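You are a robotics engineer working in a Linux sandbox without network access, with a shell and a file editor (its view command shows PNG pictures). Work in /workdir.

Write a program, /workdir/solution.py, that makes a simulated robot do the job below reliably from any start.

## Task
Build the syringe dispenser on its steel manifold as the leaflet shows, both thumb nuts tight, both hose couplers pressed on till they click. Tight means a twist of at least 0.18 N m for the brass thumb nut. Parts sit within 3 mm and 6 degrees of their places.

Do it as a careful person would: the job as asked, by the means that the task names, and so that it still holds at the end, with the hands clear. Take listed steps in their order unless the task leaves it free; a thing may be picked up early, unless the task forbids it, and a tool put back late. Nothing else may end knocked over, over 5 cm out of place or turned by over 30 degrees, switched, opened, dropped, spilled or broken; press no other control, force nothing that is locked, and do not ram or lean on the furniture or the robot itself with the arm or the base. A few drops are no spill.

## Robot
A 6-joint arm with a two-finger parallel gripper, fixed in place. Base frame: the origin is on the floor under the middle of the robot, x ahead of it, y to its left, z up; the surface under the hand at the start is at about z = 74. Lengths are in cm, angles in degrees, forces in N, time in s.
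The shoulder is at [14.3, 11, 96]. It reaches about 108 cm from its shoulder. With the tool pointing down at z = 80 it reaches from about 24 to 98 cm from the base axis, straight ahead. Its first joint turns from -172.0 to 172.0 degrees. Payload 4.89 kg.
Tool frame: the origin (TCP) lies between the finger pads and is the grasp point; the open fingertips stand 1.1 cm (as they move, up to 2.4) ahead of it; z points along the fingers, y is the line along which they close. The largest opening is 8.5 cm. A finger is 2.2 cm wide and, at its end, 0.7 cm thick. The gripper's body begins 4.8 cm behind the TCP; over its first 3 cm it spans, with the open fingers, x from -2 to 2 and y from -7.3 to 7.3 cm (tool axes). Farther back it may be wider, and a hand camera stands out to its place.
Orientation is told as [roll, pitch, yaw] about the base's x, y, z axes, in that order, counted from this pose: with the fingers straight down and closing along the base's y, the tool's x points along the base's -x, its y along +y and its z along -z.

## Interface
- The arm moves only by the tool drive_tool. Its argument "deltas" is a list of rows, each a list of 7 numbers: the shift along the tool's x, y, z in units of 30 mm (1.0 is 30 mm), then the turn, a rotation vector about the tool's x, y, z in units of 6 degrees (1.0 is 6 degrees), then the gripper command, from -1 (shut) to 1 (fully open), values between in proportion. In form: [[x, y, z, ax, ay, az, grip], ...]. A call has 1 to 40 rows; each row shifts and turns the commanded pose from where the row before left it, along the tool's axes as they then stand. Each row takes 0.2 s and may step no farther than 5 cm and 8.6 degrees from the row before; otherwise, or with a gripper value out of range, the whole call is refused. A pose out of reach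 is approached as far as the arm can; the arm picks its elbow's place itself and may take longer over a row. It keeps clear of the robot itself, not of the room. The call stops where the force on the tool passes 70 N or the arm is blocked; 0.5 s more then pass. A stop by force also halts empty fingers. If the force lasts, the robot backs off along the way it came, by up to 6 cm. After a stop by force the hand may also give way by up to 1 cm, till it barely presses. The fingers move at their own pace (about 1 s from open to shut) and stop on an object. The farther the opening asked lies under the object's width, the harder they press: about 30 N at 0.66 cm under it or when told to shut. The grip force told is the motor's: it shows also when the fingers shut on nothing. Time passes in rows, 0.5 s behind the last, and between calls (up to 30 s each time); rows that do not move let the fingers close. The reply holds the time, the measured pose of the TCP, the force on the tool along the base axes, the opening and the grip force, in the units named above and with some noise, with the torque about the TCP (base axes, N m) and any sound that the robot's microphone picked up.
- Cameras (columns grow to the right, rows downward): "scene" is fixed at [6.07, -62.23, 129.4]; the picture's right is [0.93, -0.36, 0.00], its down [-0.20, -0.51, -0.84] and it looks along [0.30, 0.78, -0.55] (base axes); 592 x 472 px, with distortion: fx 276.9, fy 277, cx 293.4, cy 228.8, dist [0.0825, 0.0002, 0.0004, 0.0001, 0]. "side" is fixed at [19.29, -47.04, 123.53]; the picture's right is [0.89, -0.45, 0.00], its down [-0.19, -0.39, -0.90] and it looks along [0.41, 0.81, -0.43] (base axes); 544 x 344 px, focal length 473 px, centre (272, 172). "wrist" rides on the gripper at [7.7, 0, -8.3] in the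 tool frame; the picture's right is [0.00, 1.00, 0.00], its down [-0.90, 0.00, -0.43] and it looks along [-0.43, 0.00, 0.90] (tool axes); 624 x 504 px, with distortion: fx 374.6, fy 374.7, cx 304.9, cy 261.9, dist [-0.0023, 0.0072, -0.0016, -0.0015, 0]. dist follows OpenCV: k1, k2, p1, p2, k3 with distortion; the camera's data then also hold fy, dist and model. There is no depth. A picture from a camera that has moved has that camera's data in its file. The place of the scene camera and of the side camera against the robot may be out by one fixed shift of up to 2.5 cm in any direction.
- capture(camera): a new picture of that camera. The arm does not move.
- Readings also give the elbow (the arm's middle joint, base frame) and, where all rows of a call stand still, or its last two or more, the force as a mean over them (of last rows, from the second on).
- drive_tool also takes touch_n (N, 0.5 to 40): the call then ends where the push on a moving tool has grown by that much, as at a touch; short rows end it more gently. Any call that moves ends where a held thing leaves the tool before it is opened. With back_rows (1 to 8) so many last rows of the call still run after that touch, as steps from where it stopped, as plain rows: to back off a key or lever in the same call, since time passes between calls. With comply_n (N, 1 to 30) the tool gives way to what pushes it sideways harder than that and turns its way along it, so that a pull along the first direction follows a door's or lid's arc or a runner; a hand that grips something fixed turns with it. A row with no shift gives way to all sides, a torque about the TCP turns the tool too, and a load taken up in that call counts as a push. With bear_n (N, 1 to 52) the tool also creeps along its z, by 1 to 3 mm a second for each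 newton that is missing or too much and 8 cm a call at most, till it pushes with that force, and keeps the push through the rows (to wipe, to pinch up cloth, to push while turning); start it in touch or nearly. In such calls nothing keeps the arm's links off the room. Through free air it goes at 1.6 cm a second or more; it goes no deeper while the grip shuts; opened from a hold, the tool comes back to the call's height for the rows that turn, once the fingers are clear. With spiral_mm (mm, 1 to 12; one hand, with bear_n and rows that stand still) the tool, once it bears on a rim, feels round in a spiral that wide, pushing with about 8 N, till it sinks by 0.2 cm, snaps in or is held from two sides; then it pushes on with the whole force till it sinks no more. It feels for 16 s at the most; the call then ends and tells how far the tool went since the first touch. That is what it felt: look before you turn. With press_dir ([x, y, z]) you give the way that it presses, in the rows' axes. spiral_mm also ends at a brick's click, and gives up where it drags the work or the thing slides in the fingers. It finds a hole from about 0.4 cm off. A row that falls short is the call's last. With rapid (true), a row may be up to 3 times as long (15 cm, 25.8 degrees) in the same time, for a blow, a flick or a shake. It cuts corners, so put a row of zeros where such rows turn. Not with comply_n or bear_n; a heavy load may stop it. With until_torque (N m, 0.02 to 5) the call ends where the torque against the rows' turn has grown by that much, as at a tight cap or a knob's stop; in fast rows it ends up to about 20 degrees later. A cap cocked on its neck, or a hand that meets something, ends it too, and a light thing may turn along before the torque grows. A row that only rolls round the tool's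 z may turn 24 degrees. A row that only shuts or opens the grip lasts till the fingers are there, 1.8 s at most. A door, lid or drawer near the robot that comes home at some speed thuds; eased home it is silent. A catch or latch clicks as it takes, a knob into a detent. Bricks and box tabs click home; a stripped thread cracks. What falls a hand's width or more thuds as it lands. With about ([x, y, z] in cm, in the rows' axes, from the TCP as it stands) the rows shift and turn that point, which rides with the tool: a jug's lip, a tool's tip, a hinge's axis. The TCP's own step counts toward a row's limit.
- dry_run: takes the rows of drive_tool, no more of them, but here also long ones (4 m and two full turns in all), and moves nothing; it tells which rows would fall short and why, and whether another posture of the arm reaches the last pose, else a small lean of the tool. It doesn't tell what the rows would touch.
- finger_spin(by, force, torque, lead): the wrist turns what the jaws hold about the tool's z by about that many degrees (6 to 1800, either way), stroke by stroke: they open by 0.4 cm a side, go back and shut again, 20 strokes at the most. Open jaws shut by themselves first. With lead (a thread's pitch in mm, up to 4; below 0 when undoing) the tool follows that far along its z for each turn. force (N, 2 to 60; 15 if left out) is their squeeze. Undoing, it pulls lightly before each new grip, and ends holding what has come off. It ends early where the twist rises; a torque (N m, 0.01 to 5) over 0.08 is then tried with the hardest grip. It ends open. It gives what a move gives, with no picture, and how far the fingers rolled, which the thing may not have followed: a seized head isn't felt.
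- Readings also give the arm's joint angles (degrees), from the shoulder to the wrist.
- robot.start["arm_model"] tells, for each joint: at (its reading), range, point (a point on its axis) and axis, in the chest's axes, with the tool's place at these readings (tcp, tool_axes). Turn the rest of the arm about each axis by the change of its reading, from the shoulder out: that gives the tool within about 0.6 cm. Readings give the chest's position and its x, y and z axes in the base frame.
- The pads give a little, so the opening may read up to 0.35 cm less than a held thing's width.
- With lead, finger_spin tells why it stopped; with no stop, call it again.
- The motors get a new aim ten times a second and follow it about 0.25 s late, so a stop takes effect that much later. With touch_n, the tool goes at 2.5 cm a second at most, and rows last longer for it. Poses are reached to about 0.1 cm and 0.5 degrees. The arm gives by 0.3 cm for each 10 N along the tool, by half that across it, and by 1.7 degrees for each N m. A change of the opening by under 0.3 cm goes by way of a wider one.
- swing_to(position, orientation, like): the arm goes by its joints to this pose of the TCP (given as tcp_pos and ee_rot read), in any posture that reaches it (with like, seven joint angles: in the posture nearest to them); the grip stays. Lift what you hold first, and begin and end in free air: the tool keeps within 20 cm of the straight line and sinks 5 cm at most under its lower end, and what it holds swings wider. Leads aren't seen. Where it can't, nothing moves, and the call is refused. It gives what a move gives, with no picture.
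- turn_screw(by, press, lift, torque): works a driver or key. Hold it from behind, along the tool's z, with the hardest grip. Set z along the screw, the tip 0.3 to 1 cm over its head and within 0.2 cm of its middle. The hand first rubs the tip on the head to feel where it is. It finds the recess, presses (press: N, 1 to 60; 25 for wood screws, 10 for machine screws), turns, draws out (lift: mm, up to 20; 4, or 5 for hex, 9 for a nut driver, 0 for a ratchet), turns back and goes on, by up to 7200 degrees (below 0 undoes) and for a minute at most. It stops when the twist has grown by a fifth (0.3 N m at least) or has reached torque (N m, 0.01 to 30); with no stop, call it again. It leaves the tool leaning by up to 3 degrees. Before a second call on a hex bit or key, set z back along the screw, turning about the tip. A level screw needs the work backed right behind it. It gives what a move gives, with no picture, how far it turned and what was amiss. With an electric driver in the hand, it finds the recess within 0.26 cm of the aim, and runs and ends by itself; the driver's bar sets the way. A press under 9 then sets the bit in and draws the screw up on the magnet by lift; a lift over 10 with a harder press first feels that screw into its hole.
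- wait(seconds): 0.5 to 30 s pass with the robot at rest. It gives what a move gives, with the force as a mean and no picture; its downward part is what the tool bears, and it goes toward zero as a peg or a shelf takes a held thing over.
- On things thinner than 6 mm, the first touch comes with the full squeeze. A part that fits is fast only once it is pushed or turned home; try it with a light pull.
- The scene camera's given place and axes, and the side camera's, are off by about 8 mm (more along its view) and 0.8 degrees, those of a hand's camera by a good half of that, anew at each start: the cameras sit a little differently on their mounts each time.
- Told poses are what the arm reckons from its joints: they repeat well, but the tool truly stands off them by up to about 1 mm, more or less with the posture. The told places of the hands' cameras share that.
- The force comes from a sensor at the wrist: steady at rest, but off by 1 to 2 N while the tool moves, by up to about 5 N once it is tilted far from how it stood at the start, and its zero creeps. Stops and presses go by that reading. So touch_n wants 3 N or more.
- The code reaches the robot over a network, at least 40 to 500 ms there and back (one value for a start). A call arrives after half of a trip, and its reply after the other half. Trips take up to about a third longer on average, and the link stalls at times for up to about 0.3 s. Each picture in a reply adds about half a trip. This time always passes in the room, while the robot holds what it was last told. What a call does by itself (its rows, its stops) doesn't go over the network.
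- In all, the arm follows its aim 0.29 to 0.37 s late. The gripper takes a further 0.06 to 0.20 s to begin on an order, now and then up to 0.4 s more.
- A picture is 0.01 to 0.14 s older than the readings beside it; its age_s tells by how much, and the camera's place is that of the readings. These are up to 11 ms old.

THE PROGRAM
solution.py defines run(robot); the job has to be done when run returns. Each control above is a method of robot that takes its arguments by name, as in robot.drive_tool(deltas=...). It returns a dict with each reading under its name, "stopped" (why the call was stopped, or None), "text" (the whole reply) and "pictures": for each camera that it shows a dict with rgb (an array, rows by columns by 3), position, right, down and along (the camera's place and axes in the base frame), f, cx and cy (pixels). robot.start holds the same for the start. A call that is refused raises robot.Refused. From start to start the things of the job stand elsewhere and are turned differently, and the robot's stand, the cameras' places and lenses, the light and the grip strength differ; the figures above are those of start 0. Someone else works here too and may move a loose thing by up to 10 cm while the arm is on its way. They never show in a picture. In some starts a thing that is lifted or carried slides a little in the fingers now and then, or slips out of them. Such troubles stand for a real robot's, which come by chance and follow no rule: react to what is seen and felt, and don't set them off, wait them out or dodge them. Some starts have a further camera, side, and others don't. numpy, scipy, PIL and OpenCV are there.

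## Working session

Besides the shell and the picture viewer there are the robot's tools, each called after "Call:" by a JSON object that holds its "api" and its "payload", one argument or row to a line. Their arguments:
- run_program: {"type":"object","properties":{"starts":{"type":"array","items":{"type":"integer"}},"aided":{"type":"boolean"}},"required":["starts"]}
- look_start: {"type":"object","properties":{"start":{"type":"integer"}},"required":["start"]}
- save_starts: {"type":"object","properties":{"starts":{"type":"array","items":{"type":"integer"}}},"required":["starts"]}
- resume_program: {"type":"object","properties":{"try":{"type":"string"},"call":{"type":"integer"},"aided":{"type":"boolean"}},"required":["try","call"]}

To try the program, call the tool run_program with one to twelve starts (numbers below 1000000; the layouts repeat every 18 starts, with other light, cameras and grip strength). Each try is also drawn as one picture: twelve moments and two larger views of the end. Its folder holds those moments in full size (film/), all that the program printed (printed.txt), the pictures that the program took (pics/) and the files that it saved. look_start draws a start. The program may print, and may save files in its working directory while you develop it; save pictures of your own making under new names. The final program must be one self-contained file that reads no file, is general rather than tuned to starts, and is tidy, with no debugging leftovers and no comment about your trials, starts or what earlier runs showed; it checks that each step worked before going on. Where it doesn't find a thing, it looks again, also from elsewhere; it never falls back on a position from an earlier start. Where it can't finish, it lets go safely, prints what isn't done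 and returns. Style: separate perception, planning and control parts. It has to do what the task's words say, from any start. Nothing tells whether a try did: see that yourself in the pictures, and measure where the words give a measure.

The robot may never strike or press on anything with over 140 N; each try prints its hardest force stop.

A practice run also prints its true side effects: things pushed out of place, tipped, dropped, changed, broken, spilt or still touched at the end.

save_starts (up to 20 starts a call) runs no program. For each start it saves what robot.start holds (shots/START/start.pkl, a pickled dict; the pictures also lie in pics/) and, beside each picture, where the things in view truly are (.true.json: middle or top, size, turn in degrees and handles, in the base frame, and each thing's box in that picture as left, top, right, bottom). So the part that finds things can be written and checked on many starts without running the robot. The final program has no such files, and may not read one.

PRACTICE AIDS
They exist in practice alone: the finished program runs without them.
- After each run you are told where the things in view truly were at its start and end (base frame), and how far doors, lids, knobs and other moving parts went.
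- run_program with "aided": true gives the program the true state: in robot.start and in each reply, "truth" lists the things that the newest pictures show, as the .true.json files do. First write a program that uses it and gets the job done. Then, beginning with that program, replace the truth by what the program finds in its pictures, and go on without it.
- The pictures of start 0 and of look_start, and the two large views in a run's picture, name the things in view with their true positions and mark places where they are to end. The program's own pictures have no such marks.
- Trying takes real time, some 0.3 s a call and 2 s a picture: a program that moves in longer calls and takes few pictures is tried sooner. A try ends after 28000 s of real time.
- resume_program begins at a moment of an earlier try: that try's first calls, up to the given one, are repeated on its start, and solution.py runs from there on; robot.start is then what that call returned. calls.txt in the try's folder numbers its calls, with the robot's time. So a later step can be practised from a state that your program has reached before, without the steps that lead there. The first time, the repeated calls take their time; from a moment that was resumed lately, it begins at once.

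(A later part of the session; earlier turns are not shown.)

```bash
cd /workdir/dev; cat src/00_head.py src/30_planning.py src/40_control.py
```

```text
"""Builds the syringe dispenser on its manifold, in the order of the leaflet.

The file has five parts:
  models      shapes of the parts, the fixtures and the hand
  perception  finds those shapes in the pictures of the wrist camera
  planning    chooses grasps, placings and paths that keep clear of the things found
  control     moves the arm, and feels for contacts
  job         the steps of the leaflet, each with its check

Lengths are in cm, angles in degrees, forces in N, torques in N m.
"""
import contextlib
import functools
import itertools
import re
from dataclasses import dataclass, field

import cv2
import numpy as np
from scipy.linalg import block_diag
from scipy.spatial.transform import Rotation
# ======================================================================================
# Planning
# ======================================================================================

TRAVEL = 14.5      # height over the table that clears all things but the leaflet
CARRY = 4.0        # height at which a part is carried over the open table, so that it can't fall far
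LOOK = 9.0         # least height of the fingertips over the table before a part has been looked at
PLAY = 0.7         # how much wider than a part the fingers open where room is short

# The width of each part between the fingers, and the height of the fingertips over its foot.
GRIPS = {RING: (1.9, 0.25), BARREL: (1.8, 3.2), SLEEVE: (1.6, 3.8), PLUNGER: (1.6, 4.2), NUT: (2.6, 0.45),
         PLATE: (3.2, -0.4), BAR: (2.2, -0.2), **{kind: (1.6, 0.45) for kind in COUPLERS.values()}}


@dataclass(eq=False)
class Seat:
    """Where a part belongs: its foot in the manifold's frame, and how far it slides on to get there.

    fall: the last bit of that way, which it may go by itself where the fingers can't follow
    """
    kind: Kind
    place: tuple
    depth: float
    fall: float = 0.0


def leaflet_steps():
    """The seats of all parts, step by step."""
    return [("couplers", [Seat(COUPLERS[colour], (x, y, DECK), 1.0) for colour, (x, y) in PORTS.items()]),
            ("seal rings", [Seat(RING, (x, ROW, DECK), 2.0) for x in SPIGOTS]),
            ("barrels", [Seat(BARREL, (x, ROW, 3.6), 1.0) for x in SPIGOTS]),
            ("spacer sleeves", [Seat(SLEEVE, (x, ROW, DECK), 8.6) for x in STUDS]),
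            ("clamp plate", [Seat(PLATE, (0, ROW, 9.2), 2.0)]),
            ("thumb nuts", [Seat(NUT, (x, ROW, 9.8), 1.4) for x in STUDS]),
            ("plungers", [Seat(PLUNGER, (x, ROW, 5.9), 4.0, 0.4) for x in SPIGOTS]),
            ("drive bar", [Seat(BAR, (0, ROW, 11.3), 1.3)])]


def pointing_down(position, heading=0.0):
    return Pose(position, turn(Z * heading) @ FINGERS_DOWN)


def lean_and_heading(pose):
    """A tool's orientation as a turn about the vertical, followed by a lean (a rotation vector)."""
    lean = turn_onto(-Z, pose.R[:, 2])
    return turn_of(lean), turn_of(lean.T @ pose.R @ FINGERS_DOWN)[2]


def between(start, end, swing=0.0, step=4.5):
    """Poses from start to end, close enough for one row each; the heading turns by about 'swing'."""
    (lean0, heading0), (lean1, heading1) = lean_and_heading(start), lean_and_heading(end)
    swing += (heading1 - heading0 - swing + 180) % 360 - 180
    count = int(np.ceil(max(np.linalg.norm(end.p - start.p) / step, (abs(swing) + np.linalg.norm(lean1 - lean0)) / 8, 1)))
    return [Pose(start.p + t * (end.p - start.p), turn(lean0 + t * (lean1 - lean0)) @ turn(Z * (heading0 + t * swing)) @ FINGERS_DOWN)
            for t in np.arange(1, count + 1) / count]


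def heading_of(direction):
    return np.degrees(np.arctan2(direction[1], direction[0]))


def way_up(line):
    """The steepest direction across the closing line. The fingers come down along it."""
    return unit(Z - line[2] * line)


def pinch(point, line, lean, width):
    """The tool's pose, closing along a line and leaning about it, at which the pads come down as far as the point."""
    R, up = FINGERS_DOWN @ turn(Y * lean), way_up(line)
    corner_z = fingertip(width) - 0.37
    p = -R @ (0.73 * np.clip(-2 * R[2, 0], -1, 1), 0, corner_z)
    p[2] = 0.37 - R[2] @ (0.73 * np.sign(-R[2, 0]), 0, corner_z)
    return Pose(point, np.c_[np.cross(line, up), line, up]) @ Pose(p, R)


def body_of(kind):
    """The widest piece of a round part."""
    return max(kind.solids, key=lambda solid: solid.r)


def upright_grasps(part, table):
    """Sets of grasps, the most wanted first: from straight above, then leaning more and more to reach farther."""
    width, bite = GRIPS[part.kind]
    point = part.pose.apply(bite * Z)
    point[2] = max(point[2], table + 0.15)
    lines = circle(1, 0, 36) if part.kind.round else unit(np.outer((1, -1), part.pose.R[:, 1]) * (1, 1, 0))
    for lean in (0, 10, 20, 30, 40, 50):
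        tools = [pinch(point, line, signed, width) for line in lines for signed in {-lean, lean}]
        yield [tool for tool in tools if abs(tool.R[:2, 2] @ unit(point[:2])) >= 0.7 * np.sin(np.radians(lean)) - 1e-6]


def righting_grasps(part, table):
    """Grasps of a fallen round part, aslant, so that a quarter turn brings it nearer to upright."""
    width, body = GRIPS[part.kind][0], body_of(part.kind)
    length = body.z1 - body.z0

    def grasps(pose, lines, lean, insets):
        points = [pose.apply(Z * (body.z1 - inset)) for inset in insets]
        return [pinch(np.r_[point[:2], max(point[2] - 0.8, table + 0.12)], line, lean, width) for point in points for line in lines]

    if part.axis[2] < -0.995:
        return grasps(part.pose, circle(1, 0, 36), 55, [length / 2])
    poses = [part.pose] + [part.reversed()] * part.kind.reversible
    lean, insets = 55 if body.z1 < 3 else 47, [0.15] if length < 2 else [0.28 * length, 0.4 * length]
    return [tool for pose in poses for tool in grasps(pose, [unit(np.cross(Z, pose.R[:, 2]))], lean, insets)]


def proper_grasps(part, table):
    """Sets of the grasps that lead straight on to mounting the part, or to standing it up."""
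    if is_upright(part):
        return upright_grasps(part, table)
    return iter([righting_grasps(part, table)] if part.kind.round else [])


def holds_on(kind):
    """All the ways to have a part between the pads, in its frame: a width, the point midway, and closing lines."""
    if not kind.round:
        points = kind.middle + np.outer(np.linspace(-1, 1, 11), (kind.size[0] / 2 - 1) * X)
        return [(kind.size @ line, point, [line, -line]) for point in points for line in (Y, Z)]
    pieces = [body_of(kind)] + [Cylinder(kind.solids[0].r, 0.0, 2.4)] * (kind is PLUNGER)
    return [(2 * piece.r, z * Z, circle(1, 0, 24)) for piece in pieces
            for z in np.linspace(piece.z0 + 0.3, piece.z1 - 0.3, 2 + int((piece.z1 - piece.z0) / 1.8))
            ] + [(kind.size[2], kind.middle, [Z, -Z])]


def makeshift_grasps(part, table):
    """Widths, each with a set of grasps that will do to get a part out of a tight place; the firmest first."""
    holds = sorted(holds_on(part.kind), key=lambda hold: np.linalg.norm(hold[1] - part.kind.middle))
    manners = ([(0, 0), (0, -0.7), (0, 0.7)], [(-20, 0), (20, 0)], [(-40, 0), (40, 0)])
    for bite, manner, (width, point, lines) in itertools.product((0.5, 0.2), manners, holds):
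        tools = []
        for line in np.array(lines) @ part.pose.R.T:
            reach = part.pose.apply(point) - bite * way_up(line)
            if abs(line[2]) < 0.72 and reach[2] - (width / 2 + 1.0) * abs(line[2]) > table + 0.05:
                tools += [pinch(reach + aside * unit(np.cross(line, Z)), line, lean, width) for lean, aside in manner]
        yield width, tools


def is_crosswise(held):
    """Whether the pads hold a part by its top and its foot."""
    return abs(held.axis[1]) > 0.7


def swing_of(held):
    """The lean of the tool at which the held part is upright; or level, if it is flat or held crosswise."""
    if not held.kind.round:
        return np.degrees(np.arctan(held.pose.R[2, 0] / held.pose.R[0, 0]))
    return 0.0 if is_crosswise(held) else np.degrees(np.arctan2(held.axis[0], -held.axis[2]))


def squared(pose, kind):
    """The pose in the tool frame that a part takes as the flat pads close on it."""
    axis, nearest = pose.R[:, 2], pose.R[:, abs(pose.R[1]).argmax()]
    if kind.round and abs(axis[1]) < 0.7:
        R = turn_onto(axis, axis * (1, 0, 1)) @ pose.R
    else:
        R = turn_onto(nearest, Y * np.sign(nearest[1])) @ pose.R
    middle = pose.apply(kind.middle) * (1, 0, 1)
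    return Pose(middle - R @ kind.middle, R)


def spheres_in(box, radius):
    """Spheres (x, y, z, r) that line a box."""
    radius = min(radius, (box.high - box.low).min() / 2)
    centres = lattice(*(np.linspace(a + radius, b - radius, int(np.ceil((b - a) / (2 * radius) - 1e-6)))
                        for a, b in zip(box.low, box.high)))
    centres = centres[box.distance(centres) > -1.01 * radius]
    return np.c_[centres, np.full(len(centres), radius)]


@functools.lru_cache(maxsize=None)
def hand_spheres(gap):
    boxes = [*hand(gap).kind.solids, CAMERA_BODY]
    return np.vstack([spheres_in(box, 0.25 if box.high[2] > -1.0 else 0.5 if box.high[2] > -5.0 else 1.0) for box in boxes])


def body_spheres(gap, held=None):
    """The hand and what it holds as spheres in the tool frame."""
    spheres = hand_spheres(round(gap, 1))
    if held is None:
        return spheres
    kind = held.kind
    load = spheres_in(Box(*zip(kind.hull.min(0), kind.hull.max(0))), 0.8)
    return np.vstack([spheres, np.c_[held.pose.apply(load[:, :3]), load[:, 3]]])


def hang(tool, gap, held=None):
    """How far the lowest point of the hand and its load lies under the TCP."""
    spheres = body_spheres(gap, held)
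    return float(np.max(spheres[:, 3] - spheres[:, :3] @ tool.R[2]))


def clearance(centres, radii, things):
    """For each set of spheres, the least distance from any of the things (3 cm at most)."""
    least = np.full(centres.shape[:-1], 3.0)
    radii = np.broadcast_to(radii, least.shape)
    for thing in things:
        near = np.linalg.norm(centres - thing.middle, axis=-1) < thing.kind.radius + radii + 3.0
        if near.any():
            least[near] = np.minimum(least[near], thing.distance(centres[near]) - radii[near])
    return least.min(-1)


def hand_room(tools, spheres, things):
    return clearance(np.array([tool.apply(spheres[:, :3]) for tool in tools]), spheres[:, 3], things)


class Linkage:
    """The arm's joints, after the model that the robot tells."""

    def __init__(self, start):
        model, chest = start["arm_model"], Pose(start["chest position"], np.array(start["chest axes"]).T)
        self.moving = np.flatnonzero(np.any(model["axis"], axis=1))
        self.rest, self.limits = (np.array(model[key])[self.moving] for key in ("at", "range"))
        self.points = chest.apply(np.array(model["point"])[self.moving])
        self.axes = unit(np.array(model["axis"])[self.moving] @ chest.R.T)
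        self.tool = chest @ Pose(model["tcp"], Rotation.from_matrix(np.array(model["tool_axes"]).T).as_matrix())

    def forward(self, joints):
        """The tool's pose, and a point and the axis of each joint."""
        pose, points, axes = Pose(), [], []
        for point, axis, R in zip(self.points, self.axes, turn(self.axes * (joints - self.rest)[:, None])):
            points.append(pose.apply(point))
            axes.append(pose.R @ axis)
            pose = pose @ Pose(point - R @ point, R)
        return pose @ self.tool, np.array(points), np.array(axes)

    def solve(self, goal):
        """The joint angles for a pose in the arm's usual posture; None if it is out of reach or near a limit."""
        joints = self.rest.copy()
        joints[0] += np.degrees(np.arctan2(*goal.p[1::-1]) - np.arctan2(*self.tool.p[1::-1]))
        joints[5] += joints[0] - self.rest[0] - lean_and_heading(goal)[1] + lean_and_heading(self.tool)[1]
        for _ in range(14):
            tool, points, axes = self.forward(joints)
            error = np.r_[goal.p - tool.p, turn_of(goal.R @ tool.R.T)]
            if abs(error).max() < 0.05:
                joints[5] = (joints[5] + 180) % 360 - 180
                margin = np.minimum(joints - self.limits[:, 0], self.limits[:, 1] - joints)
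                return joints if margin.min() > 5 and joints[2] > 18 and abs(joints[4]) > 20 else None
            slopes = np.vstack([np.radians(np.cross(axes, tool.p - points)).T, axes.T])
            step = np.linalg.solve(slopes.T @ slopes + 1e-4 * np.eye(6), slopes.T @ error)
            joints += step * min(1.0, 20 / abs(step).max())
        return None

    def link_spheres(self, joints):
        """Spheres (x, y, z, r) along the forearm and the wrist, with room to spare."""
        tool, points, _ = self.forward(joints)
        chain = np.c_[[*points[2:5], tool.apply(-24.2 * Z), tool.apply(-17.0 * Z)], (8.3, 8.3, 7.8, 7.3, 5.7)]
        return np.vstack([np.linspace(a, b, 6) for a, b in zip(chain, chain[1:])])


@dataclass
class Stance:
    """A pose of the hand at a part, the opening it has there, and the room left round it."""
    tool: Pose
    gap: float
    room: float
    makeshift: bool = False


class Planner:
    def __init__(self, scene, linkage):
        self.scene, self.linkage = scene, linkage
        self.reserved = np.zeros((0, 4))      # spheres that the arm is going to need, where nothing is to be put down

    def arm_fits(self, tool, ignore=()):
        joints = self.linkage.solve(tool)
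        if joints is None:
            return False
        spheres = self.linkage.link_spheres(joints)
        return ((spheres[:, 2] - spheres[:, 3]).min() > self.scene.level
                and clearance(spheres[None, :, :3], spheres[:, 3], self.scene.things(ignore))[0] > 0)

    def wall_room(self, tool):
        """How far the camera stays from the table's far edges, where walls may stand."""
        camera = tool.apply((CAMERA_BODY.high[0], 0, -10))
        return self.scene.inland(camera) - 2 if np.hypot(*camera[:2]) > 80 else np.inf

    def room(self, tools, gap, ignore, held=None):
        """The least clearance on the way down to each of the poses."""
        spheres, things = body_spheres(gap, held), self.scene.things(ignore)
        return np.min([hand_room([tool.shifted(rise * way_up(tool.R[:, 1])) for tool in tools], spheres, things)
                       for rise in (0, 1.5, 4, 7.5)] + [list(map(self.wall_room, tools))], axis=0)

    def choose(self, tools, gaps, ignore, now, held=None):
        """The stance with the most room that the arm can come down into; ties go to the shortest turn."""
        spheres = body_spheres(gaps[0])
        tools = [tool for tool in tools
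                 if (tool.apply(spheres[:, :3])[:, 2] - 2 * spheres[:, 3]).min() > self.scene.level - 0.35]
        options = []
        for gap in gaps if tools else ():
            for tool, room in zip(tools, self.room(tools, gap, ignore, held)):
                worth = min(room, 0.9) + 0.4 * gap - np.linalg.norm(turn_of(tool.R @ now.R.T)) / 900
                options.append((worth, Stance(tool, gap, room)))
        unfit = set()
        for _, stance in sorted(options, key=lambda option: -option[0]):
            over = stance.tool.shifted((self.scene.level + TRAVEL + 4 - stance.tool.p[2]) * Z)
            if stance.tool not in unfit and self.arm_fits(over, ignore) and self.arm_fits(stance.tool, ignore):
                return stance
            unfit.add(stance.tool)
        return None

    def grasp(self, part, now, ignore=()):
        """The first grasp that has room, or else the least cramped."""
        level, best = self.scene.level, None
        sets = itertools.chain(((False, GRIPS[part.kind][0], tools) for tools in proper_grasps(part, level)),
                               ((True, width, tools) for width, tools in makeshift_grasps(part, level)))
        for makeshift, width, tools in sets:
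            stance = self.choose(tools, (width + 2 * PLAY, width + PLAY), [part, *ignore], now)
            if stance and (best is None or stance.room > best.room + 0.1):
                best, stance.makeshift = stance, makeshift
            if best and best.room > (0.2 if makeshift else 0.15):
                break
        return best

    def blocker_of(self, part, now):
        """The loose thing that has to go before a part can be taken: one in the way of the hand, or else of the arm."""
        others, options = [other for other in self.scene.loose if other is not part and other.kind.round], []
        for other in others:
            freed = np.linalg.norm(other.middle - part.middle) < 9 and self.grasp(part, now, [other])
            own = freed and self.grasp(other, now)
            if own:
                options.append((min(freed.room, 0.5) + min(own.room, 0.3) + 0.01 * other.middle[2], other))
        if options:
            return best_first(options)[0][1]
        unhindered = self.grasp(part, now, others)
        if unhindered is None or not others:
            return None
        self.reserved = self.linkage.link_spheres(self.linkage.solve(unhindered.tool))
        room, other = best_first((-(other.distance(self.reserved[:, :3]) - self.reserved[:, 3]).min(), other) for other in others)[0]
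        return other if room > 0 else None

    def placing(self, held, goal, now):
        """How to stand so that the held part comes to the goal; a round part may have any heading."""
        headings = range(0, 360, 10) if held.kind.round else (0, 180)
        tools = [goal @ Pose(R=turn(Z * heading)) @ held.pose.inverse() for heading in headings]
        return self.choose(tools, (GRIPS[held.kind][0] + PLAY,), (), now)

    def free_spots(self, near):
        """Places on the table, within easy reach and with room all round, nearest first."""
        spots = near * (1, 1, 0) + lattice(np.arange(-44, 31, 2), np.arange(-50, 51, 2), self.scene.level)
        spots = np.array([spot for spot in spots if self.scene.inland(spot) > 7 and 45 < np.hypot(*spot[:2]) < 84
                          and (np.linalg.norm(spot + 7 * Z - self.reserved[:, :3], axis=1) > self.reserved[:, 3] + 3).all()])
        around = np.vstack([circle(4.5, 0.5), circle(6.0, 6.0), circle(1.5, 0.5, 4)])
        room = clearance(spots[:, None] + around, 0.0, self.scene.things())
        return spots[np.argsort(np.linalg.norm(spots - near, axis=1) - 10 * room)][:120:6]

    def has_best_grasp(self, part, now):
        stance = self.choose(next(proper_grasps(part, self.scene.level)), (GRIPS[part.kind][0] + 2 * PLAY,), (), now)
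        return stance is not None and stance.room > 0.8

    def putting_down(self, held, width, now):
        """A stance that puts the held part on a free place, as near to upright as its grasp allows, and so that
        there is room for the grasp that turns it further. A flat part on its edge is tipped, to fall over."""
        gap, swing = min(width + 2.0, OPEN), swing_of(held)
        leans, tipping = [swing], 35 * (is_crosswise(held) and not held.kind.round)
        if held.kind.round and not is_crosswise(held):
            tilts = (90, -90, 70, -70, 50, -50) if held.kind is PLUNGER else (0, 90, -90, 180, -180)
            leans = [swing + tilt for tilt in tilts if abs(swing + tilt) < 57]
        for lean, spot in itertools.product(leans, self.free_spots(now.p)):
            tools = [pointing_down(spot, heading) @ Pose(R=turn(X * tipping) @ turn(Y * lean)) for heading in range(0, 360, 20)]
            tools = [tool.shifted(hang(tool, gap, held) * Z - tool.R @ held.middle * (1, 1, 0)) for tool in tools]
            if held.kind.round and tools[0].R[2] @ held.axis < 0.9:
                tools = [tool for tool in tools if self.has_best_grasp(self.laid_down(held.kind, tool @ held.pose), now)]
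            stance = self.choose(tools, (gap,), (), now, held)
            if stance and stance.room > 0.8:
                return stance
        return None

    def laid_down(self, kind, pose):
        """A part that was let go at a pose just over the table."""
        return Thing(kind, pose.shifted((self.scene.level - pose.apply(kind.hull)[:, 2].min()) * Z))

    def viewpoints(self, point):
        """Poses that show a point from three sides, as close as there is room and reach."""
        outward, poses = unit(point * (1, 1, 0)), []
        places = [(*(point - back * outward)[:2], max(self.scene.level + height, point[2] + 9))
                  for back, height in ((0, 12), (0, 17), (5, 12), (5, 17), (10, 18), (15, 20), (20, 24))]
        for heading in heading_of(point) + np.array([-110, 0, 110]):
            tools = [pointing_down(place, heading) for place in places]
            poses += [tool for tool, room in zip(tools, self.room(tools, OPEN, ())) if room > 2 and self.arm_fits(tool)][:1]
        return poses

    def heights(self, track, floor, gap, held):
        """For each pose of a track, the height at which the hand and its load pass well clear of all things."""
        spheres, things = body_spheres(gap, held), self.scene.things()
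        heights = np.array([self.scene.level + floor + hang(pose, gap, held) for pose in track])
        tight = np.ones(len(track), bool)
        while tight.any():
            lifted = [Pose((*pose.p[:2], z), pose.R) for pose, z in itertools.compress(zip(track, heights), tight)]
            tight[tight] = hand_room(lifted, spheres, things) < 1.8
            heights += 1.0 * tight
        return heights

    def route(self, start, joints, goal, gap, held):
        """Poses that lead up, across and down to the goal, no higher than need be; None if there is no way."""
        target = self.linkage.solve(goal)
        if target is None:
            return None
        swing = (target[0] - target[5]) - (joints[0] - joints[5])
        straight = [start, *between(start, Pose((*goal.p[:2], start.p[2]), goal.R), swing, 3.0)]
        index = np.arange(len(straight))
        for inward in (0, 12, 24):
            bow = np.sin(np.pi * index / index[-1]) * min(inward, 0.7 * index[-1])
            track = [pose.shifted(-depth * unit(pose.p * (1, 1, 0))) for pose, depth in zip(straight, bow)]
            heights = self.heights(track, CARRY if held else TRAVEL, gap, held)
            heights = np.max([heights, np.r_[heights[1:], goal.p[2]], np.r_[start.p[2], heights[:-1]]], axis=0)
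            heights = (heights - 2.8 * abs(index - index[:, None])).max(1)
            up, *across = [Pose((*pose.p[:2], z), pose.R) for pose, z in zip(track, heights)]
            if all(map(self.arm_fits, across[:0:-2])):
                legs = (between(start, up, step=3.5) if up.p[2] > start.p[2] + 0.05 else [], across,
                        between(across[-1], goal, step=3.0) if across[-1].p[2] > goal.p[2] + 0.05 else [])
                return [pose for leg in legs if leg for pose in (*leg, leg[-1])][:-1]
        return None
# ======================================================================================
# Control
# ======================================================================================

class Mishap(Exception):
    """A step went wrong in a way that a new look and a new attempt may mend."""


class Misfit(Mishap):
    """The held part did not go onto its seat."""


class Arm:
    """Moves are reckoned from the measured pose, so that small errors don't add up."""

    def __init__(self, robot):
        self.robot, self.reading = robot, robot.start
        self.linkage = Linkage(robot.start)
        self.grip = 1.0
        self.held = None
        self.sounds = []
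        self.camera = Camera(robot.start["pictures"]["wrist"], self.pose)

    @property
    def pose(self):
        R = Rotation.from_euler("xyz", self.reading["ee_rot"], degrees=True).as_matrix()
        return Pose(self.reading["tcp_pos"], R @ FINGERS_DOWN)

    @property
    def up(self):
        """The upward direction in the tool frame."""
        return self.pose.R[2]

    @property
    def gap(self):
        return float(np.clip(self.reading["finger_gap"], 0, OPEN))

    @property
    def force(self):
        return np.array(self.reading["force"])

    @property
    def joints(self):
        return np.array(self.reading["joint angles"])[self.linkage.moving]

    @property
    def load(self):
        """The pose of the held part in the base frame."""
        return self.pose @ self.held.pose

    def call(self, control, **arguments):
        try:
            self.reading = control(**arguments)
        except self.robot.Refused as refusal:
            raise Mishap(f"the robot refused a move ({refusal})") from refusal
        self.sounds += re.findall(r"\w+", str(self.reading.get("heard") or ""))

    def look(self):
        picture = self.robot.capture(camera="wrist")["pictures"]["wrist"]
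        return View(picture, self.camera, self.gap, self.held)

    def set_gap(self, gap):
        """Takes effect with the next rows."""
        self.grip = float(np.clip(2 * gap / OPEN - 1, -1, 1))

    def follow(self, poses, **options):
        """Drives through the poses, one row each; returns why it was stopped, if it was."""
        steps = [a.inverse() @ b for a, b in zip([self.pose, *poses], poses)]
        rows = [[*map(float, step.p / 3), *map(float, turn_of(step.R) / 6), self.grip] for step in steps]
        for first in range(0, len(rows), 40):
            self.call(self.robot.drive_tool, deltas=rows[first:first + 40], **options)
            if self.held and self.gap < 0.3:
                name, self.held = self.held.kind.name, None
                raise Mishap(f"the {name} is not in the fingers")
            if self.reading["stopped"]:
                break
        return self.reading["stopped"]

    def move(self, goal, step=3.0, **options):
        return self.follow(between(self.pose, goal, step=step), **options)

    def shift(self, by, step=3.0, **options):
        return self.move(self.pose.shifted(by), step, **options)

    def stay(self, rows=1, **options):
        return self.follow([self.pose] * rows, **options)

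    def home_in(self, goal, heights):
        """Comes down on a pose in short legs, each of which mends the error left by the one before."""
        for height in heights:
            if self.move(goal.shifted(height * way_up(goal.R[:, 1])), 0.5, touch_n=5):
                break

    def feel_down(self, distance, step=0.15, touch=4.0):
        """Goes down until something is touched; returns whether it was."""
        return bool(self.shift(-distance * Z, step, touch_n=touch))

    def bear_down(self, force, rows=5, **options):
        return self.stay(rows, bear_n=force, press_dir=[float(v) for v in -self.up], **options)

    def ease_off(self, free_force):
        """Rises until the tool barely presses."""
        for _ in range(3):
            push = self.force[2] - free_force[2]
            if push > 4.0:
                self.shift(0.03 * (push - 2.0) * Z, 0.3)

    def holds_fast(self, free_force):
        """Pulls lightly on what the fingers hold, then relaxes; returns whether it stayed."""
        start = self.pose.p[2]
        for _ in range(12):
            if self.force[2] - free_force[2] < -2.0 or self.pose.p[2] > start + 0.15:
                break
            self.shift(0.05 * Z)
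        return self.pose.p[2] < start + 0.15

    def spin(self, torque, lead):
        """Turns a nut on for a while, and ends open; returns whether it came up against that torque."""
        self.call(self.robot.finger_spin, by=1800, force=20, torque=torque, lead=lead)
        self.set_gap(self.gap)
        return "rose to the torque" in (self.reading["stopped"] or "")

    def clasp(self):
        self.set_gap(0)
        self.stay()

    def let_go(self, gap):
        self.held = None
        self.set_gap(gap)
        self.stay()
```

```bash
cd /workdir/dev; cat src/50_job.py; cat wrap.py build.py
```

```text
# ======================================================================================
# Job
# ======================================================================================

class Unfinished(Exception):
    """The job cannot be carried on."""


class Job:
    ATTEMPTS = 7
    TWIST = 0.25       # asked of the thumb nuts, with a margin over the 0.18 N m that count as tight
    PITCH = 0.8        # of the studs, in mm

    def __init__(self, robot):
        self.arm = Arm(robot)
        self.scene = Scene()
        self.planner = Planner(self.scene, self.arm.linkage)
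        self.seated = {}
        self.examined = set()
        self.just_surveyed = False
        self.held_for_mounting = False

    # ---- Looking ----

    def travel(self, goal):
        arm = self.arm
        route = self.planner.route(arm.pose, arm.joints, goal, max(arm.gap, OPEN * (arm.grip + 1) / 2), arm.held)
        if route is None or arm.follow(route):
            raise Mishap("the hand did not get where it was sent")

    def rise(self, height=TRAVEL):
        """Goes straight up until hand and load are that high over the table."""
        arm = self.arm
        arm.shift(max(0.0, self.scene.level + height + hang(arm.pose, arm.gap, arm.held) - arm.pose.p[2]) * Z, 1.5)

    def tour(self, poses, farthest=83.0):
        """Pictures from all the poses that the arm can reach, drawn in to that distance from its base."""
        views = []
        if self.arm.held is None:
            self.arm.set_gap(OPEN)
        for pose in poses:
            pose = pose.shifted(min(0.0, farthest - np.hypot(*pose.p[:2])) * unit(pose.p * (1, 1, 0)))
            if self.planner.arm_fits(pose):
                self.travel(pose)
                views.append(self.arm.look())
        return views

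    def get_bearings(self):
        """Finds the manifold from high up, measures the camera's pose on it, and surveys the table."""
        arm, scene = self.arm, self.scene
        arm.shift((TABLE + 44 - arm.pose.p[2]) * Z)
        side = 1 if arm.pose.p[1] > 0 else -1
        views = []
        for x, ys in ((46, (45, 15, -15, -45)), (60, (-60, -30, 0, 30, 60)), (30, (60, 30, -30, -60))):
            views += self.tour([pointing_down((x, side * y, TABLE + 46)) for y in ys])
            arm.camera.table_tint = table_tint(views)
            calibrate_on_fingers(arm.camera, views)
            if scene.get_bearings(views):
                break
        else:
            raise Mishap("the manifold was not found")
        over = scene.manifold.pose.p + 20 * Z
        outward = heading_of(over) - 10
        close = self.tour([pointing_down(over + (-6, 0, 12))] + [pointing_down(over, outward + h) for h in (-100, 0, 100)])
        if calibrate_on_manifold(arm.camera, close, scene.manifold) < 0.5:
            raise Mishap("the close views of the manifold don't agree")
        scene.level = scene.manifold.pose.p[2]
        self.survey(close)

    def survey(self, views=(), seat=None, variant=0):
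        """Finds all things anew, also on and over that seat. Each variant looks from other places."""
        centre = self.scene.manifold.pose.p + 34 * Z + (0, -7, 7)[variant % 3] * (X + Y)
        offsets = [(-18, y, 0) for y in (-27, 0, 25, 48)] + [(0, y, 0) for y in (46, 23, -3, -28)]
        views = [*views, *self.tour([pointing_down(centre + offset) for offset in offsets])]
        self.scene.survey(views, self.arm.held, seat)
        self.just_surveyed = True

    # ---- Fetching ----

    def choose_part(self, kind):
        """The part of a kind that is easiest to take, with its grasp."""
        options = []
        for part in self.scene.loose:
            if part.kind is kind:
                stance = self.planner.grasp(part, self.arm.pose)
                ease = min(stance.room, 0.5) - 0.2 * (stance.makeshift or not is_upright(part)) if stance else -9
                in_the_way = ease > -0.2 and self.scene.manifold.distance(part.middle) < 4
                options.append((ease + in_the_way - np.linalg.norm(part.middle - self.arm.pose.p) / 1000, part, stance))
        if not options:
            raise Mishap(f"no {kind.name} was found")
        return max(options, key=lambda option: option[0])[1:]

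    def fetch(self, kind):
        """Ends with a part of that kind upright in the hand. What is in the way is put aside, what lies is stood up."""
        for _ in range(12):
            part, stance = self.choose_part(kind)
            if stance is None or stance.room < 0.15 or self.scene.is_pinned(part):
                part = self.planner.blocker_of(part, self.arm.pose) or part
            stance = self.come_over(part)
            if stance is None:
                self.examine(part)
                continue
            self.pick(part, stance)
            self.held_for_mounting = (part.kind is kind and not stance.makeshift
                                      and abs(swing_of(self.arm.held)) < {NUT: 2.5, PLUNGER: 55}.get(kind, 12))
            if self.held_for_mounting:
                return
            self.put_down()
        raise Mishap(f"no {kind.name} could be got at")

    def check_ground(self, part, view):
        if not self.just_surveyed and self.scene.has_strangers(view, part.middle, 7.0):
            raise Mishap(f"something new may stand near the {part.kind.name}")

    def examine(self, part):
        """Finds out from three sides how a part lies."""
        views = self.tour(self.planner.viewpoints(part.middle), np.inf)
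        if not views or not self.scene.refind(part, views):
            raise Mishap(f"the {part.kind.name} is not where it was")
        self.check_ground(part, views[-1])
        self.examined.add(part)

    def come_over(self, part):
        """Brings the hand over a part; returns the stance that takes it, or None if one look leaves a doubt."""
        arm, scene = self.arm, self.scene
        stance, known = self.planner.grasp(part, arm.pose), part in self.examined
        if not known and (stance is None or stance.makeshift or not is_upright(part)):
            return None
        if stance is None:
            raise Mishap(f"the {part.kind.name} is out of reach")
        clear = max(scene.level + LOOK, part.pose.apply(part.kind.hull)[:, 2].max() + 2.5)
        up = way_up(stance.tool.R[:, 1])
        rise = (clear + hang(stance.tool, stance.gap) - stance.tool.p[2]) * up / up[2]
        arm.set_gap(stance.gap if known else OPEN)
        self.travel(stance.tool.shifted(rise))
        if not known:
            view, seen, others = arm.look(), Thing(part.kind, part.pose), scene.things([part])
            if locate_resting(seen, [view], 0.8, others) < 0.65 or visibility(seen, view, others) < 0.5:
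                return None
            stance.tool, part.pose = seen.pose @ part.pose.inverse() @ stance.tool, seen.pose
            self.check_ground(part, view)
            arm.set_gap(stance.gap)
            arm.move(stance.tool.shifted(rise))
        return stance

    def pick(self, part, stance):
        arm, scene = self.arm, self.scene
        if self.planner.room([stance.tool], stance.gap, [part])[0] < -0.1:
            raise Mishap(f"there is no room to take the {part.kind.name}")
        self.just_surveyed = self.held_for_mounting = False
        arm.home_in(stance.tool, (0.8, 0.0))
        if arm.pose.p[2] > stance.tool.p[2] + 0.3:
            raise Mishap(f"the hand was held up over the {part.kind.name}")
        arm.clasp()
        scene.loose.remove(part)
        if part.kind.reversible and part.axis @ arm.pose.R[:, 2] > 0:
            part.pose = part.reversed()
        if arm.gap > 0.45 if stance.makeshift else abs(arm.gap - GRIPS[part.kind][0]) < 0.45:
            arm.held = Thing(part.kind, squared(arm.pose.inverse() @ part.pose, part.kind), riding=True)
        if arm.held is None or not track_in_hand(arm.held, arm.look(), np.cross(Y, arm.up), scene.things()):
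            arm.let_go(stance.gap)
            raise Mishap(f"the fingers did not close on the {part.kind.name}")
        if arm.shift((3.2 if part.kind is PLUNGER else 1.8) * Z, 0.6, touch_n=15):
            arm.let_go(stance.gap)
            raise Mishap(f"the {part.kind.name} is caught on something")

    def put_down(self):
        """Puts the held part on a free place, from where it is easy to take."""
        arm, held = self.arm, self.arm.held
        stance = self.planner.putting_down(held, arm.gap, arm.pose)
        if stance is None:
            raise Mishap(f"there is no place to put the {held.kind.name} down")
        self.travel(stance.tool.shifted(CARRY * Z))
        free_force = arm.force
        goal = stance.tool @ held.pose
        track_in_hand(held, arm.look(), arm.up, self.scene.things())
        tool = goal @ held.pose.inverse()
        arm.move(tool.shifted((self.scene.level + hang(tool, arm.gap, held) + 0.9 - tool.p[2]) * Z), 0.6)
        arm.feel_down(2.0, 0.1, 3.0)
        arm.ease_off(free_force)
        if abs(arm.up[1]) > 0.3:
            arm.shift(0.8 * Z)      # room for the lower finger to open
        self.scene.loose.append(self.planner.laid_down(held.kind, Pose(arm.load.p, goal.R)))
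        arm.let_go(stance.gap)
        arm.shift(-4 * arm.pose.R[:, 2], 1.0)

    # ---- Mounting ----

    def aim(self, goal):
        """The tool's pose, turned as little as may be, that brings the held part to the goal."""
        load = self.arm.load
        if self.arm.held.kind.round:
            R = turn_onto(load.R[:, 2], Z) @ load.R
        else:
            R = goal.R @ turn(Z * (180 if goal.R[:, 0] @ load.R[:, 0] < 0 else 0))
        return Pose(goal.p, R) @ self.arm.held.pose.inverse()

    def left(self, goal):
        """How far the held part has still to go down."""
        return self.arm.load.p[2] - goal.p[2]

    def sight(self, seat, shift):
        """Looks at the held part and at the manifold; returns the pose that the part is to have."""
        view = self.arm.look()
        if not track_in_hand(self.arm.held, view, self.arm.up, self.scene.things()):
            raise Mishap(f"the {seat.kind.name} is not made out in the hand")
        if self.scene.refit_manifold(view, shift) < 0.45:
            raise Mishap("the manifold is not where it was")
        return self.scene.sight_seat(seat, view)

    def mount(self, seat):
        arm = self.arm
        stance = self.planner.placing(arm.held, self.scene.seat_pose(seat).shifted(seat.fall * Z), arm.pose)
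        if stance is None or stance.room < -0.1:
            raise Mishap(f"there is no room to put the {seat.kind.name} on")
        self.travel(stance.tool.shifted((TRAVEL - seat.place[2]) * Z))
        goal = self.sight(seat, 0.5)
        if seat.place[2] + seat.depth < 10:
            arm.move(self.aim(goal.shifted((seat.depth + 1.8) * Z)), 1.5, touch_n=8)
            goal = self.sight(seat, 0.15)
        free_force = arm.force
        arm.home_in(self.aim(goal.shifted(seat.depth * Z)), (1.2, 0.7, 0.35))
        self.enter(seat, goal)
        if seat.kind is NUT:
            self.screw_on(goal)
        elif seat.kind in COUPLERS.values():
            self.press_home(seat, goal, free_force)
        else:
            self.slide_on(seat, goal)
            arm.ease_off(free_force)
        arm.let_go(stance.gap)
        self.rise()
        self.confirm(seat)

    def enter(self, seat, goal):
        """Brings the held part past the rim of what it goes onto or into."""
        arm = self.arm

        def on_rim():
            return arm.feel_down(self.left(goal) - seat.depth + 0.55) and self.left(goal) > seat.depth - 0.35

        if not on_rim():
            return
        if seat.kind is not PLUNGER:
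            arm.bear_down(9, spiral_mm=3)
            if self.left(goal) > seat.depth - 0.25:
                raise Misfit(f"the {seat.kind.name} did not find its way on")
            return
        # Dragging its tip over the rim would swing the plunger in the fingers, so it pecks instead.
        for offset in (*circle(0.2, 0, 4), *circle(0.42, 0, 8)):
            arm.shift(0.5 * Z, 0.5)
            arm.home_in(self.aim(goal.shifted(seat.depth * Z + offset)), (0.4,))
            if not on_rim():
                return
        raise Misfit("the plunger did not find its barrel")

    def slide_on(self, seat, goal):
        arm = self.arm
        if self.left(goal) > 1.2:
            arm.feel_down(self.left(goal) - 0.8, 0.4, 6.0)
        arm.feel_down(max(self.left(goal), 0) + 0.5)
        if self.left(goal) > seat.fall + 0.25:
            arm.bear_down(12, spiral_mm=2)
            if self.left(goal) > seat.fall + 0.3:
                raise Misfit(f"the {seat.kind.name} stopped {self.left(goal):.1f} cm short of its seat")

    def press_home(self, seat, goal, free_force):
        """Presses a coupler on, gently enough that it doesn't slide in the fingers, and tries it with a pull."""
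        arm = self.arm
        for force in (8, 10, 13):
            arm.feel_down(max(self.left(goal), 0) + 0.4, 0.1)
            arm.bear_down(force, 4)
            arm.ease_off(free_force)
            if self.left(goal) < 0.3 and arm.holds_fast(free_force) and arm.sounds[-1:] != ["pop"]:
                return
        raise Misfit(f"the {seat.kind.name} did not click on")

    def screw_on(self, goal):
        """Runs a nut down its stud and tightens it."""
        arm = self.arm
        arm.feel_down(max(self.left(goal), 0) + 0.3, 0.1)
        if self.left(goal) > 0.9:
            raise Misfit("the thumb nut did not go down to the thread")
        width, bite = GRIPS[NUT]
        lowest = goal.p[2] + bite + fingertip(width)
        arm.let_go(width + PLAY)
        arm.move(Pose((*arm.pose.p[:2], lowest + 0.5), arm.pose.R), 0.3, touch_n=4)
        for twist in [self.TWIST] * 5 + [0.22] * 4:
            if arm.spin(twist, self.PITCH):
                return
            if arm.pose.p[2] < lowest + 0.1:
                arm.shift(0.25 * Z)
        raise Unfinished("a thumb nut did not come tight")

    def confirm(self, seat):
        """Looks whether the part sits on its seat, from a second side if need be."""
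        arm, scene = self.arm, self.scene
        arm.set_gap(5.5)
        arm.stay()
        part = scene.part_on(seat, [arm.look()])
        if part is None:
            part = scene.part_on(seat, self.tour(self.round_manifold()))
        if part is None:
            raise Mishap(f"the {seat.kind.name} is not seen on its seat")
        self.book(seat, part)

    def book(self, seat, part):
        self.scene.built.append(part)
        self.seated[seat] = part

    def round_manifold(self):
        """Poses that show the manifold from two sides."""
        over = self.scene.manifold.pose.p + 23 * Z
        return [pointing_down(over, heading_of(over) + h) for h in (-80, 60)]

    # ---- The whole ----

    def recover(self, seat, attempt):
        """Takes stock after a mishap: what fell may even have fallen into its place."""
        arm, scene = self.arm, self.scene
        spot = arm.pose.p
        self.rise()
        near = self.tour([pointing_down((*spot[:2], TABLE + 27), heading_of(spot) + h) for h in (-100, 100)])
        self.survey(near, seat, attempt // 2)
        if arm.held is None and seat.kind not in (NUT, *COUPLERS.values()):
            goal = scene.seat_pose(seat)
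            for part in scene.loose:
                if part.kind is seat.kind and is_upright(part) and np.linalg.norm(part.pose.p - goal.p) < 0.3:
                    scene.loose.remove(part)
                    self.book(seat, Thing(seat.kind, goal))
                    break
        elif arm.held and not (self.held_for_mounting and seat.kind is PLUNGER):
            self.put_down()

    def fit(self, seat):
        """Gets a part onto its seat. A misfit is tried once more as it is held; anything else calls for a new survey."""
        trouble, misfits = None, 0
        for attempt in range(self.ATTEMPTS):
            try:
                if isinstance(trouble, Misfit) and misfits % 2:
                    self.rise()
                elif trouble:
                    self.recover(seat, attempt)
                if seat not in self.seated:
                    if self.arm.held is None:
                        self.fetch(seat.kind)
                    self.mount(seat)
                return
            except Mishap as mishap:
                print(f"Trying again: {mishap}.")
                trouble, misfits = mishap, misfits + isinstance(mishap, Misfit)
        raise Unfinished(f"the {seat.kind.name} could not be put on")

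    def begin(self):
        for _ in range(3):
            try:
                return self.get_bearings()
            except Mishap as mishap:
                print(f"Trying again: {mishap}.")
                self.scene.fixtures.clear()
        raise Unfinished("the manifold could not be located")

    def inspect(self):
        """The names of the built parts that are in plain view but no longer on their seats."""
        views = self.tour(self.round_manifold())
        others = self.scene.things()
        return [seat.kind.name for seat, part in self.seated.items()
                if max(visibility(part, view, others) for view in views) > 0.7 and self.scene.part_on(seat, views, [part]) is None]

    def let_go_safely(self):
        """Sets down what is held, if need be where it is, and takes the hand away."""
        arm = self.arm
        for step in (self.put_down, lambda: arm.feel_down(40, 0.5) and arm.let_go(arm.gap + 2 * PLAY)):
            with contextlib.suppress(Mishap):
                if arm.held:
                    step()
        self.rise(22.0)

    def run(self):
        steps = leaflet_steps()
        try:
            self.begin()
            for _, seats in steps:
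                for seat in seats:
                    self.fit(seat)
            amiss = self.inspect()
            print(f"Not seen in place at the end: {', '.join(amiss)}." if amiss else "The dispenser is built.")
        except (Unfinished, Mishap) as reason:
            undone = [name for name, seats in steps if any(seat not in self.seated for seat in seats)]
            print(f"Stopped: {reason}. Not done: {', '.join(undone) or 'the last look'}.")
            self.let_go_safely()


def run(robot):
    Job(robot).run()
# ---------------- development wrapper ----------------
import pickle, traceback, time
np.set_printoptions(precision=2, suppress=True, linewidth=200)
_log = open('log.txt', 'a'); _n = [0]; _R = [None]
def note(*a): _log.write('   # ' + ' '.join(str(x) for x in a) + '\n'); _log.flush()
_print = print
def print(*a): _print(f'[{_n[0]}]', *[str(x).replace('Trying again: ', '') for x in a]); note('PRINT', *a)
class _Spy:
    def __init__(s, r): s.r = r; s.start = r.start; s.Refused = r.Refused
    def __getattr__(s, name):
        def call(**k):
            try: rep = getattr(s.r, name)(**k)
            except s.r.Refused as e: note('REFUSED', name, e); raise
            _n[0] += 1
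            if name == 'capture': _log.write(f'{_n[0]} capture\n'); _truth(rep, None); return rep
            d = k.get('deltas'); o = {a: b for a, b in k.items() if a not in ('deltas', 'press_dir')}
            what = f"{len(d)}r {np.sum(d, 0)[:3] * 3} g{(d[-1][6] + 1) * 4.25:.1f}" if d else name
            known = ('clock', 'tcp_pos', 'ee_rot', 'force', 'moment', 'finger_gap', 'grasp_force', 'joint', 'elbow', 'chest')
            extra = ' | '.join(l for l in rep['text'].split('\n') if not l.startswith(known))
            _log.write(f"{_n[0]} {what} {o or ''} t{rep.get('clock')} p{rep.get('tcp_pos')} e{rep.get('ee_rot')} F{rep.get('force')} M{rep.get('moment')} g{rep.get('finger_gap')}/{rep.get('grasp_force')} {extra}\n"); _log.flush()
            _truth(rep, rep)
            return rep
        return call
_seen = {}; _last = [None]; _T = [[]]
def _truth(rep, reading):
    T = rep.get('truth')
    if not T or not _R[0]: return
    T = T['things'] if isinstance(T, dict) else T; _T[0] = T; a = _R[0].arm; r = reading or a.reading; mine = None
    tool = Pose(r['tcp_pos'], Rotation.from_euler('xyz', r['ee_rot'], degrees=True).as_matrix() @ FINGERS_DOWN)
    if a.held:
        c = [t for t in T if t['name'].split()[-1] == a.held.kind.name.split()[-1]]
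        t = min(c, key=lambda t: np.linalg.norm(t['centre'] - tool.p)) if c else None
        if t and np.linalg.norm(t['centre'] - tool.p) < 7:
            mine = t; now = tool.local(t['centre'])
            if _last[0] is None or np.linalg.norm(now - _last[0]) > 0.16 or not reading:
                note('TRUE in hand', now, 'err', now - a.held.middle, 'tilt', t['tilt'], 'tool', round(angle_between(tool.R[:, 2], -Z))); _last[0] = now
    else: _last[0] = None
    for t in T:
        old = _seen.setdefault(t['name'], [])
        if t is not mine and not any(np.linalg.norm(np.subtract(t['centre'], o)) < 0.45 for o in old):
            old.append(t['centre'])
            if _R[0].scene.loose and not any(np.linalg.norm(x.middle - t['centre']) < 0.6 for x in _R[0].scene.things()) and np.linalg.norm(t['centre'] - tool.p) > 6: note('TRUE new', t['name'], t['centre'], 'tilt', t['tilt'])
def _built(r, s, seat):
    m = s.scene.manifold.pose
    c = [t for t in _T[0] if t['name'].split()[-1] == seat.kind.name.split()[-1]]
    want = m.apply(np.add(seat.place, seat.kind.middle))
    if c: t = min(c, key=lambda t: np.linalg.norm(t['centre'] - want)); note('TRUE seat', t['name'], t['centre'] - want, 'tilt', t['tilt'])
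def _draw(view, things, others, name):
    im = cv2.resize(view.rgb[..., ::-1].copy(), None, fx=2, fy=2, interpolation=cv2.INTER_CUBIC)
    for t in things:
        for q in Outline(view, t, others).pixels * 2 + .5: cv2.circle(im, (int(round(q[0])), int(round(q[1]))), 1, (0, 255, 255) if t.riding else (0, 255, 0), -1)
    cv2.imwrite(f'v{name}.jpg', im, [1, 90])
def _state(job):
    f = lambda t: (t.kind.name, t.pose.p, t.pose.R)
    a, sc = job.arm, job.scene
    return dict(cam=(a.camera.pose.p, a.camera.pose.R), told=(a.camera.told.p, a.camera.told.R), tint=a.camera.table_tint, level=sc.level, table=sc.table,
                fixtures=[f(t) for t in sc.fixtures.values()], loose=[f(t) for t in sc.loose], built=[f(t) for t in sc.built], held=a.held and f(a.held), grip=a.grip, reading={k: v for k, v in a.reading.items() if k != 'pictures'})
_pending = []
def _flush():
    while _pending:
        v, n = _pending.pop(); T = _R[0].scene.things()
        if _R[0].scene.loose or _R[0].scene.built: _draw(v, T + v.riders[1:], T, f'{n:03d}')
def _hook(owner, name, after=None, before=None):
    f = getattr(owner, name) if not isinstance(owner, dict) else owner[name]
    def g(*a, **k):
        if before: before(*a, **k)
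        r = f(*a, **k)
        if after: after(r, *a, **k)
        return r
    if isinstance(owner, dict): owner[name] = g
    else: setattr(owner, name, g)
def _tilt(h): return round(float(np.degrees(np.arctan2(h.axis[0], -h.axis[2]))), 1)
_hook(Arm, 'look', before=lambda s: _R[0] and pickle.dump(_state(_R[0]), open(f's{_n[0] + 1:03d}.pkl', 'wb')), after=lambda r, s: _pending.append((r, _n[0])) if r.tool.p[2] < 104 else None)
_hook(Arm, 'follow', before=lambda *a, **k: _flush())
_hook(globals(), 'track_in_hand', before=lambda h, v, *a, **k: note('in hand was', h.pose.p, _tilt(h)), after=lambda r, h, v, *a, **k: note('in hand now', h.pose.p, _tilt(h), 'ok', r))
_hook(Scene, 'refit_manifold', after=lambda r, s, *a: note('manifold', round(r, 2), s.manifold.pose.p, round(np.degrees(np.arctan2(*s.manifold.pose.R[1::-1, 0])), 2)))
_hook(Scene, 'survey', after=lambda r, s, *a, **k: note('survey', {k.name.split()[-1]: s.count(k) for k in s.LOOSE}, [k.name for k in s.fixtures], [(t.kind.name, t.middle) for t in s.loose if not is_upright(t)]))
_hook(globals(), 'calibrate_on_manifold', after=lambda r, c, v, m: note('calib', round(r, 2), c.pose.p, m.pose.p))
_hook(Job, 'come_over', before=lambda s, p, *a: note('PICK', p.kind.name, p.pose.p, p.axis))
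_hook(Job, 'pick', before=lambda s, p, st: note('GRASP lean', round(angle_between(st.tool.R[:, 2], -Z)), 'gap', st.gap, 'room', round(st.room, 2)))
_hook(Job, 'examine', before=lambda s, p: note('EXAMINE'), after=lambda r, s, p: note('examined', p.middle, p.axis))
_hook(Job, 'mount', before=lambda s, seat: note('MOUNT', seat.kind.name, seat.place))
_hook(Job, 'fit', before=lambda s, seat: pickle.dump(_state(s), open(f'fit{_n[0]:03d}.pkl', 'wb')))
_hook(Scene, 'sight_seat', after=lambda r, s, seat, v: seat.kind in (PLUNGER, BAR) and note('guide', r.p - s.seat_pose(seat).p))
_hook(globals(), 'is_seen', after=lambda r, t, sh, vs, o: r or note('unseen', t.kind.name, round(sh, 2), round(merit(t, vs, o), 2)))
_hook(Planner, 'placing', after=lambda r, *a, **k: note('placing room', r and round(r.room, 2)))
_hook(Job, 'put_down', before=lambda s: note('PUT DOWN'))
_hook(Scene, 'has_strangers', after=lambda r, s, v, p, *a: note('part at', p, 'strangers', r))
_hook(Job, '__init__', after=lambda r, s, robot: _R.__setitem__(0, s))
_hook(Job, 'book', after=lambda r, s, seat, part: _built(r, s, seat))
_run = run
def run(robot):
    try: _run(_Spy(robot))
    except Exception: note(traceback.format_exc()); _print(traceback.format_exc()[-200:])
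    _flush(); note('cpu', time.process_time())
"""python3 dev/build.py [dev-wrapper files...]: concatenates dev/src into solution.py"""
import glob,sys,os
here=os.path.dirname(os.path.abspath(__file__))
def source(): return '\n\n\n'.join(open(f).read().strip('\n') for f in sorted(glob.glob(here+'/src/*.py'))).replace('import Rotation\n\n\n','import Rotation\n\n\n')+'\n'
if __name__=='__main__':
    s=source()+''.join('\n\n'+open(f).read() for f in sys.argv[1:])
    open(here+'/../solution.py','w').write(s); print(len(s.splitlines()),'lines')
```

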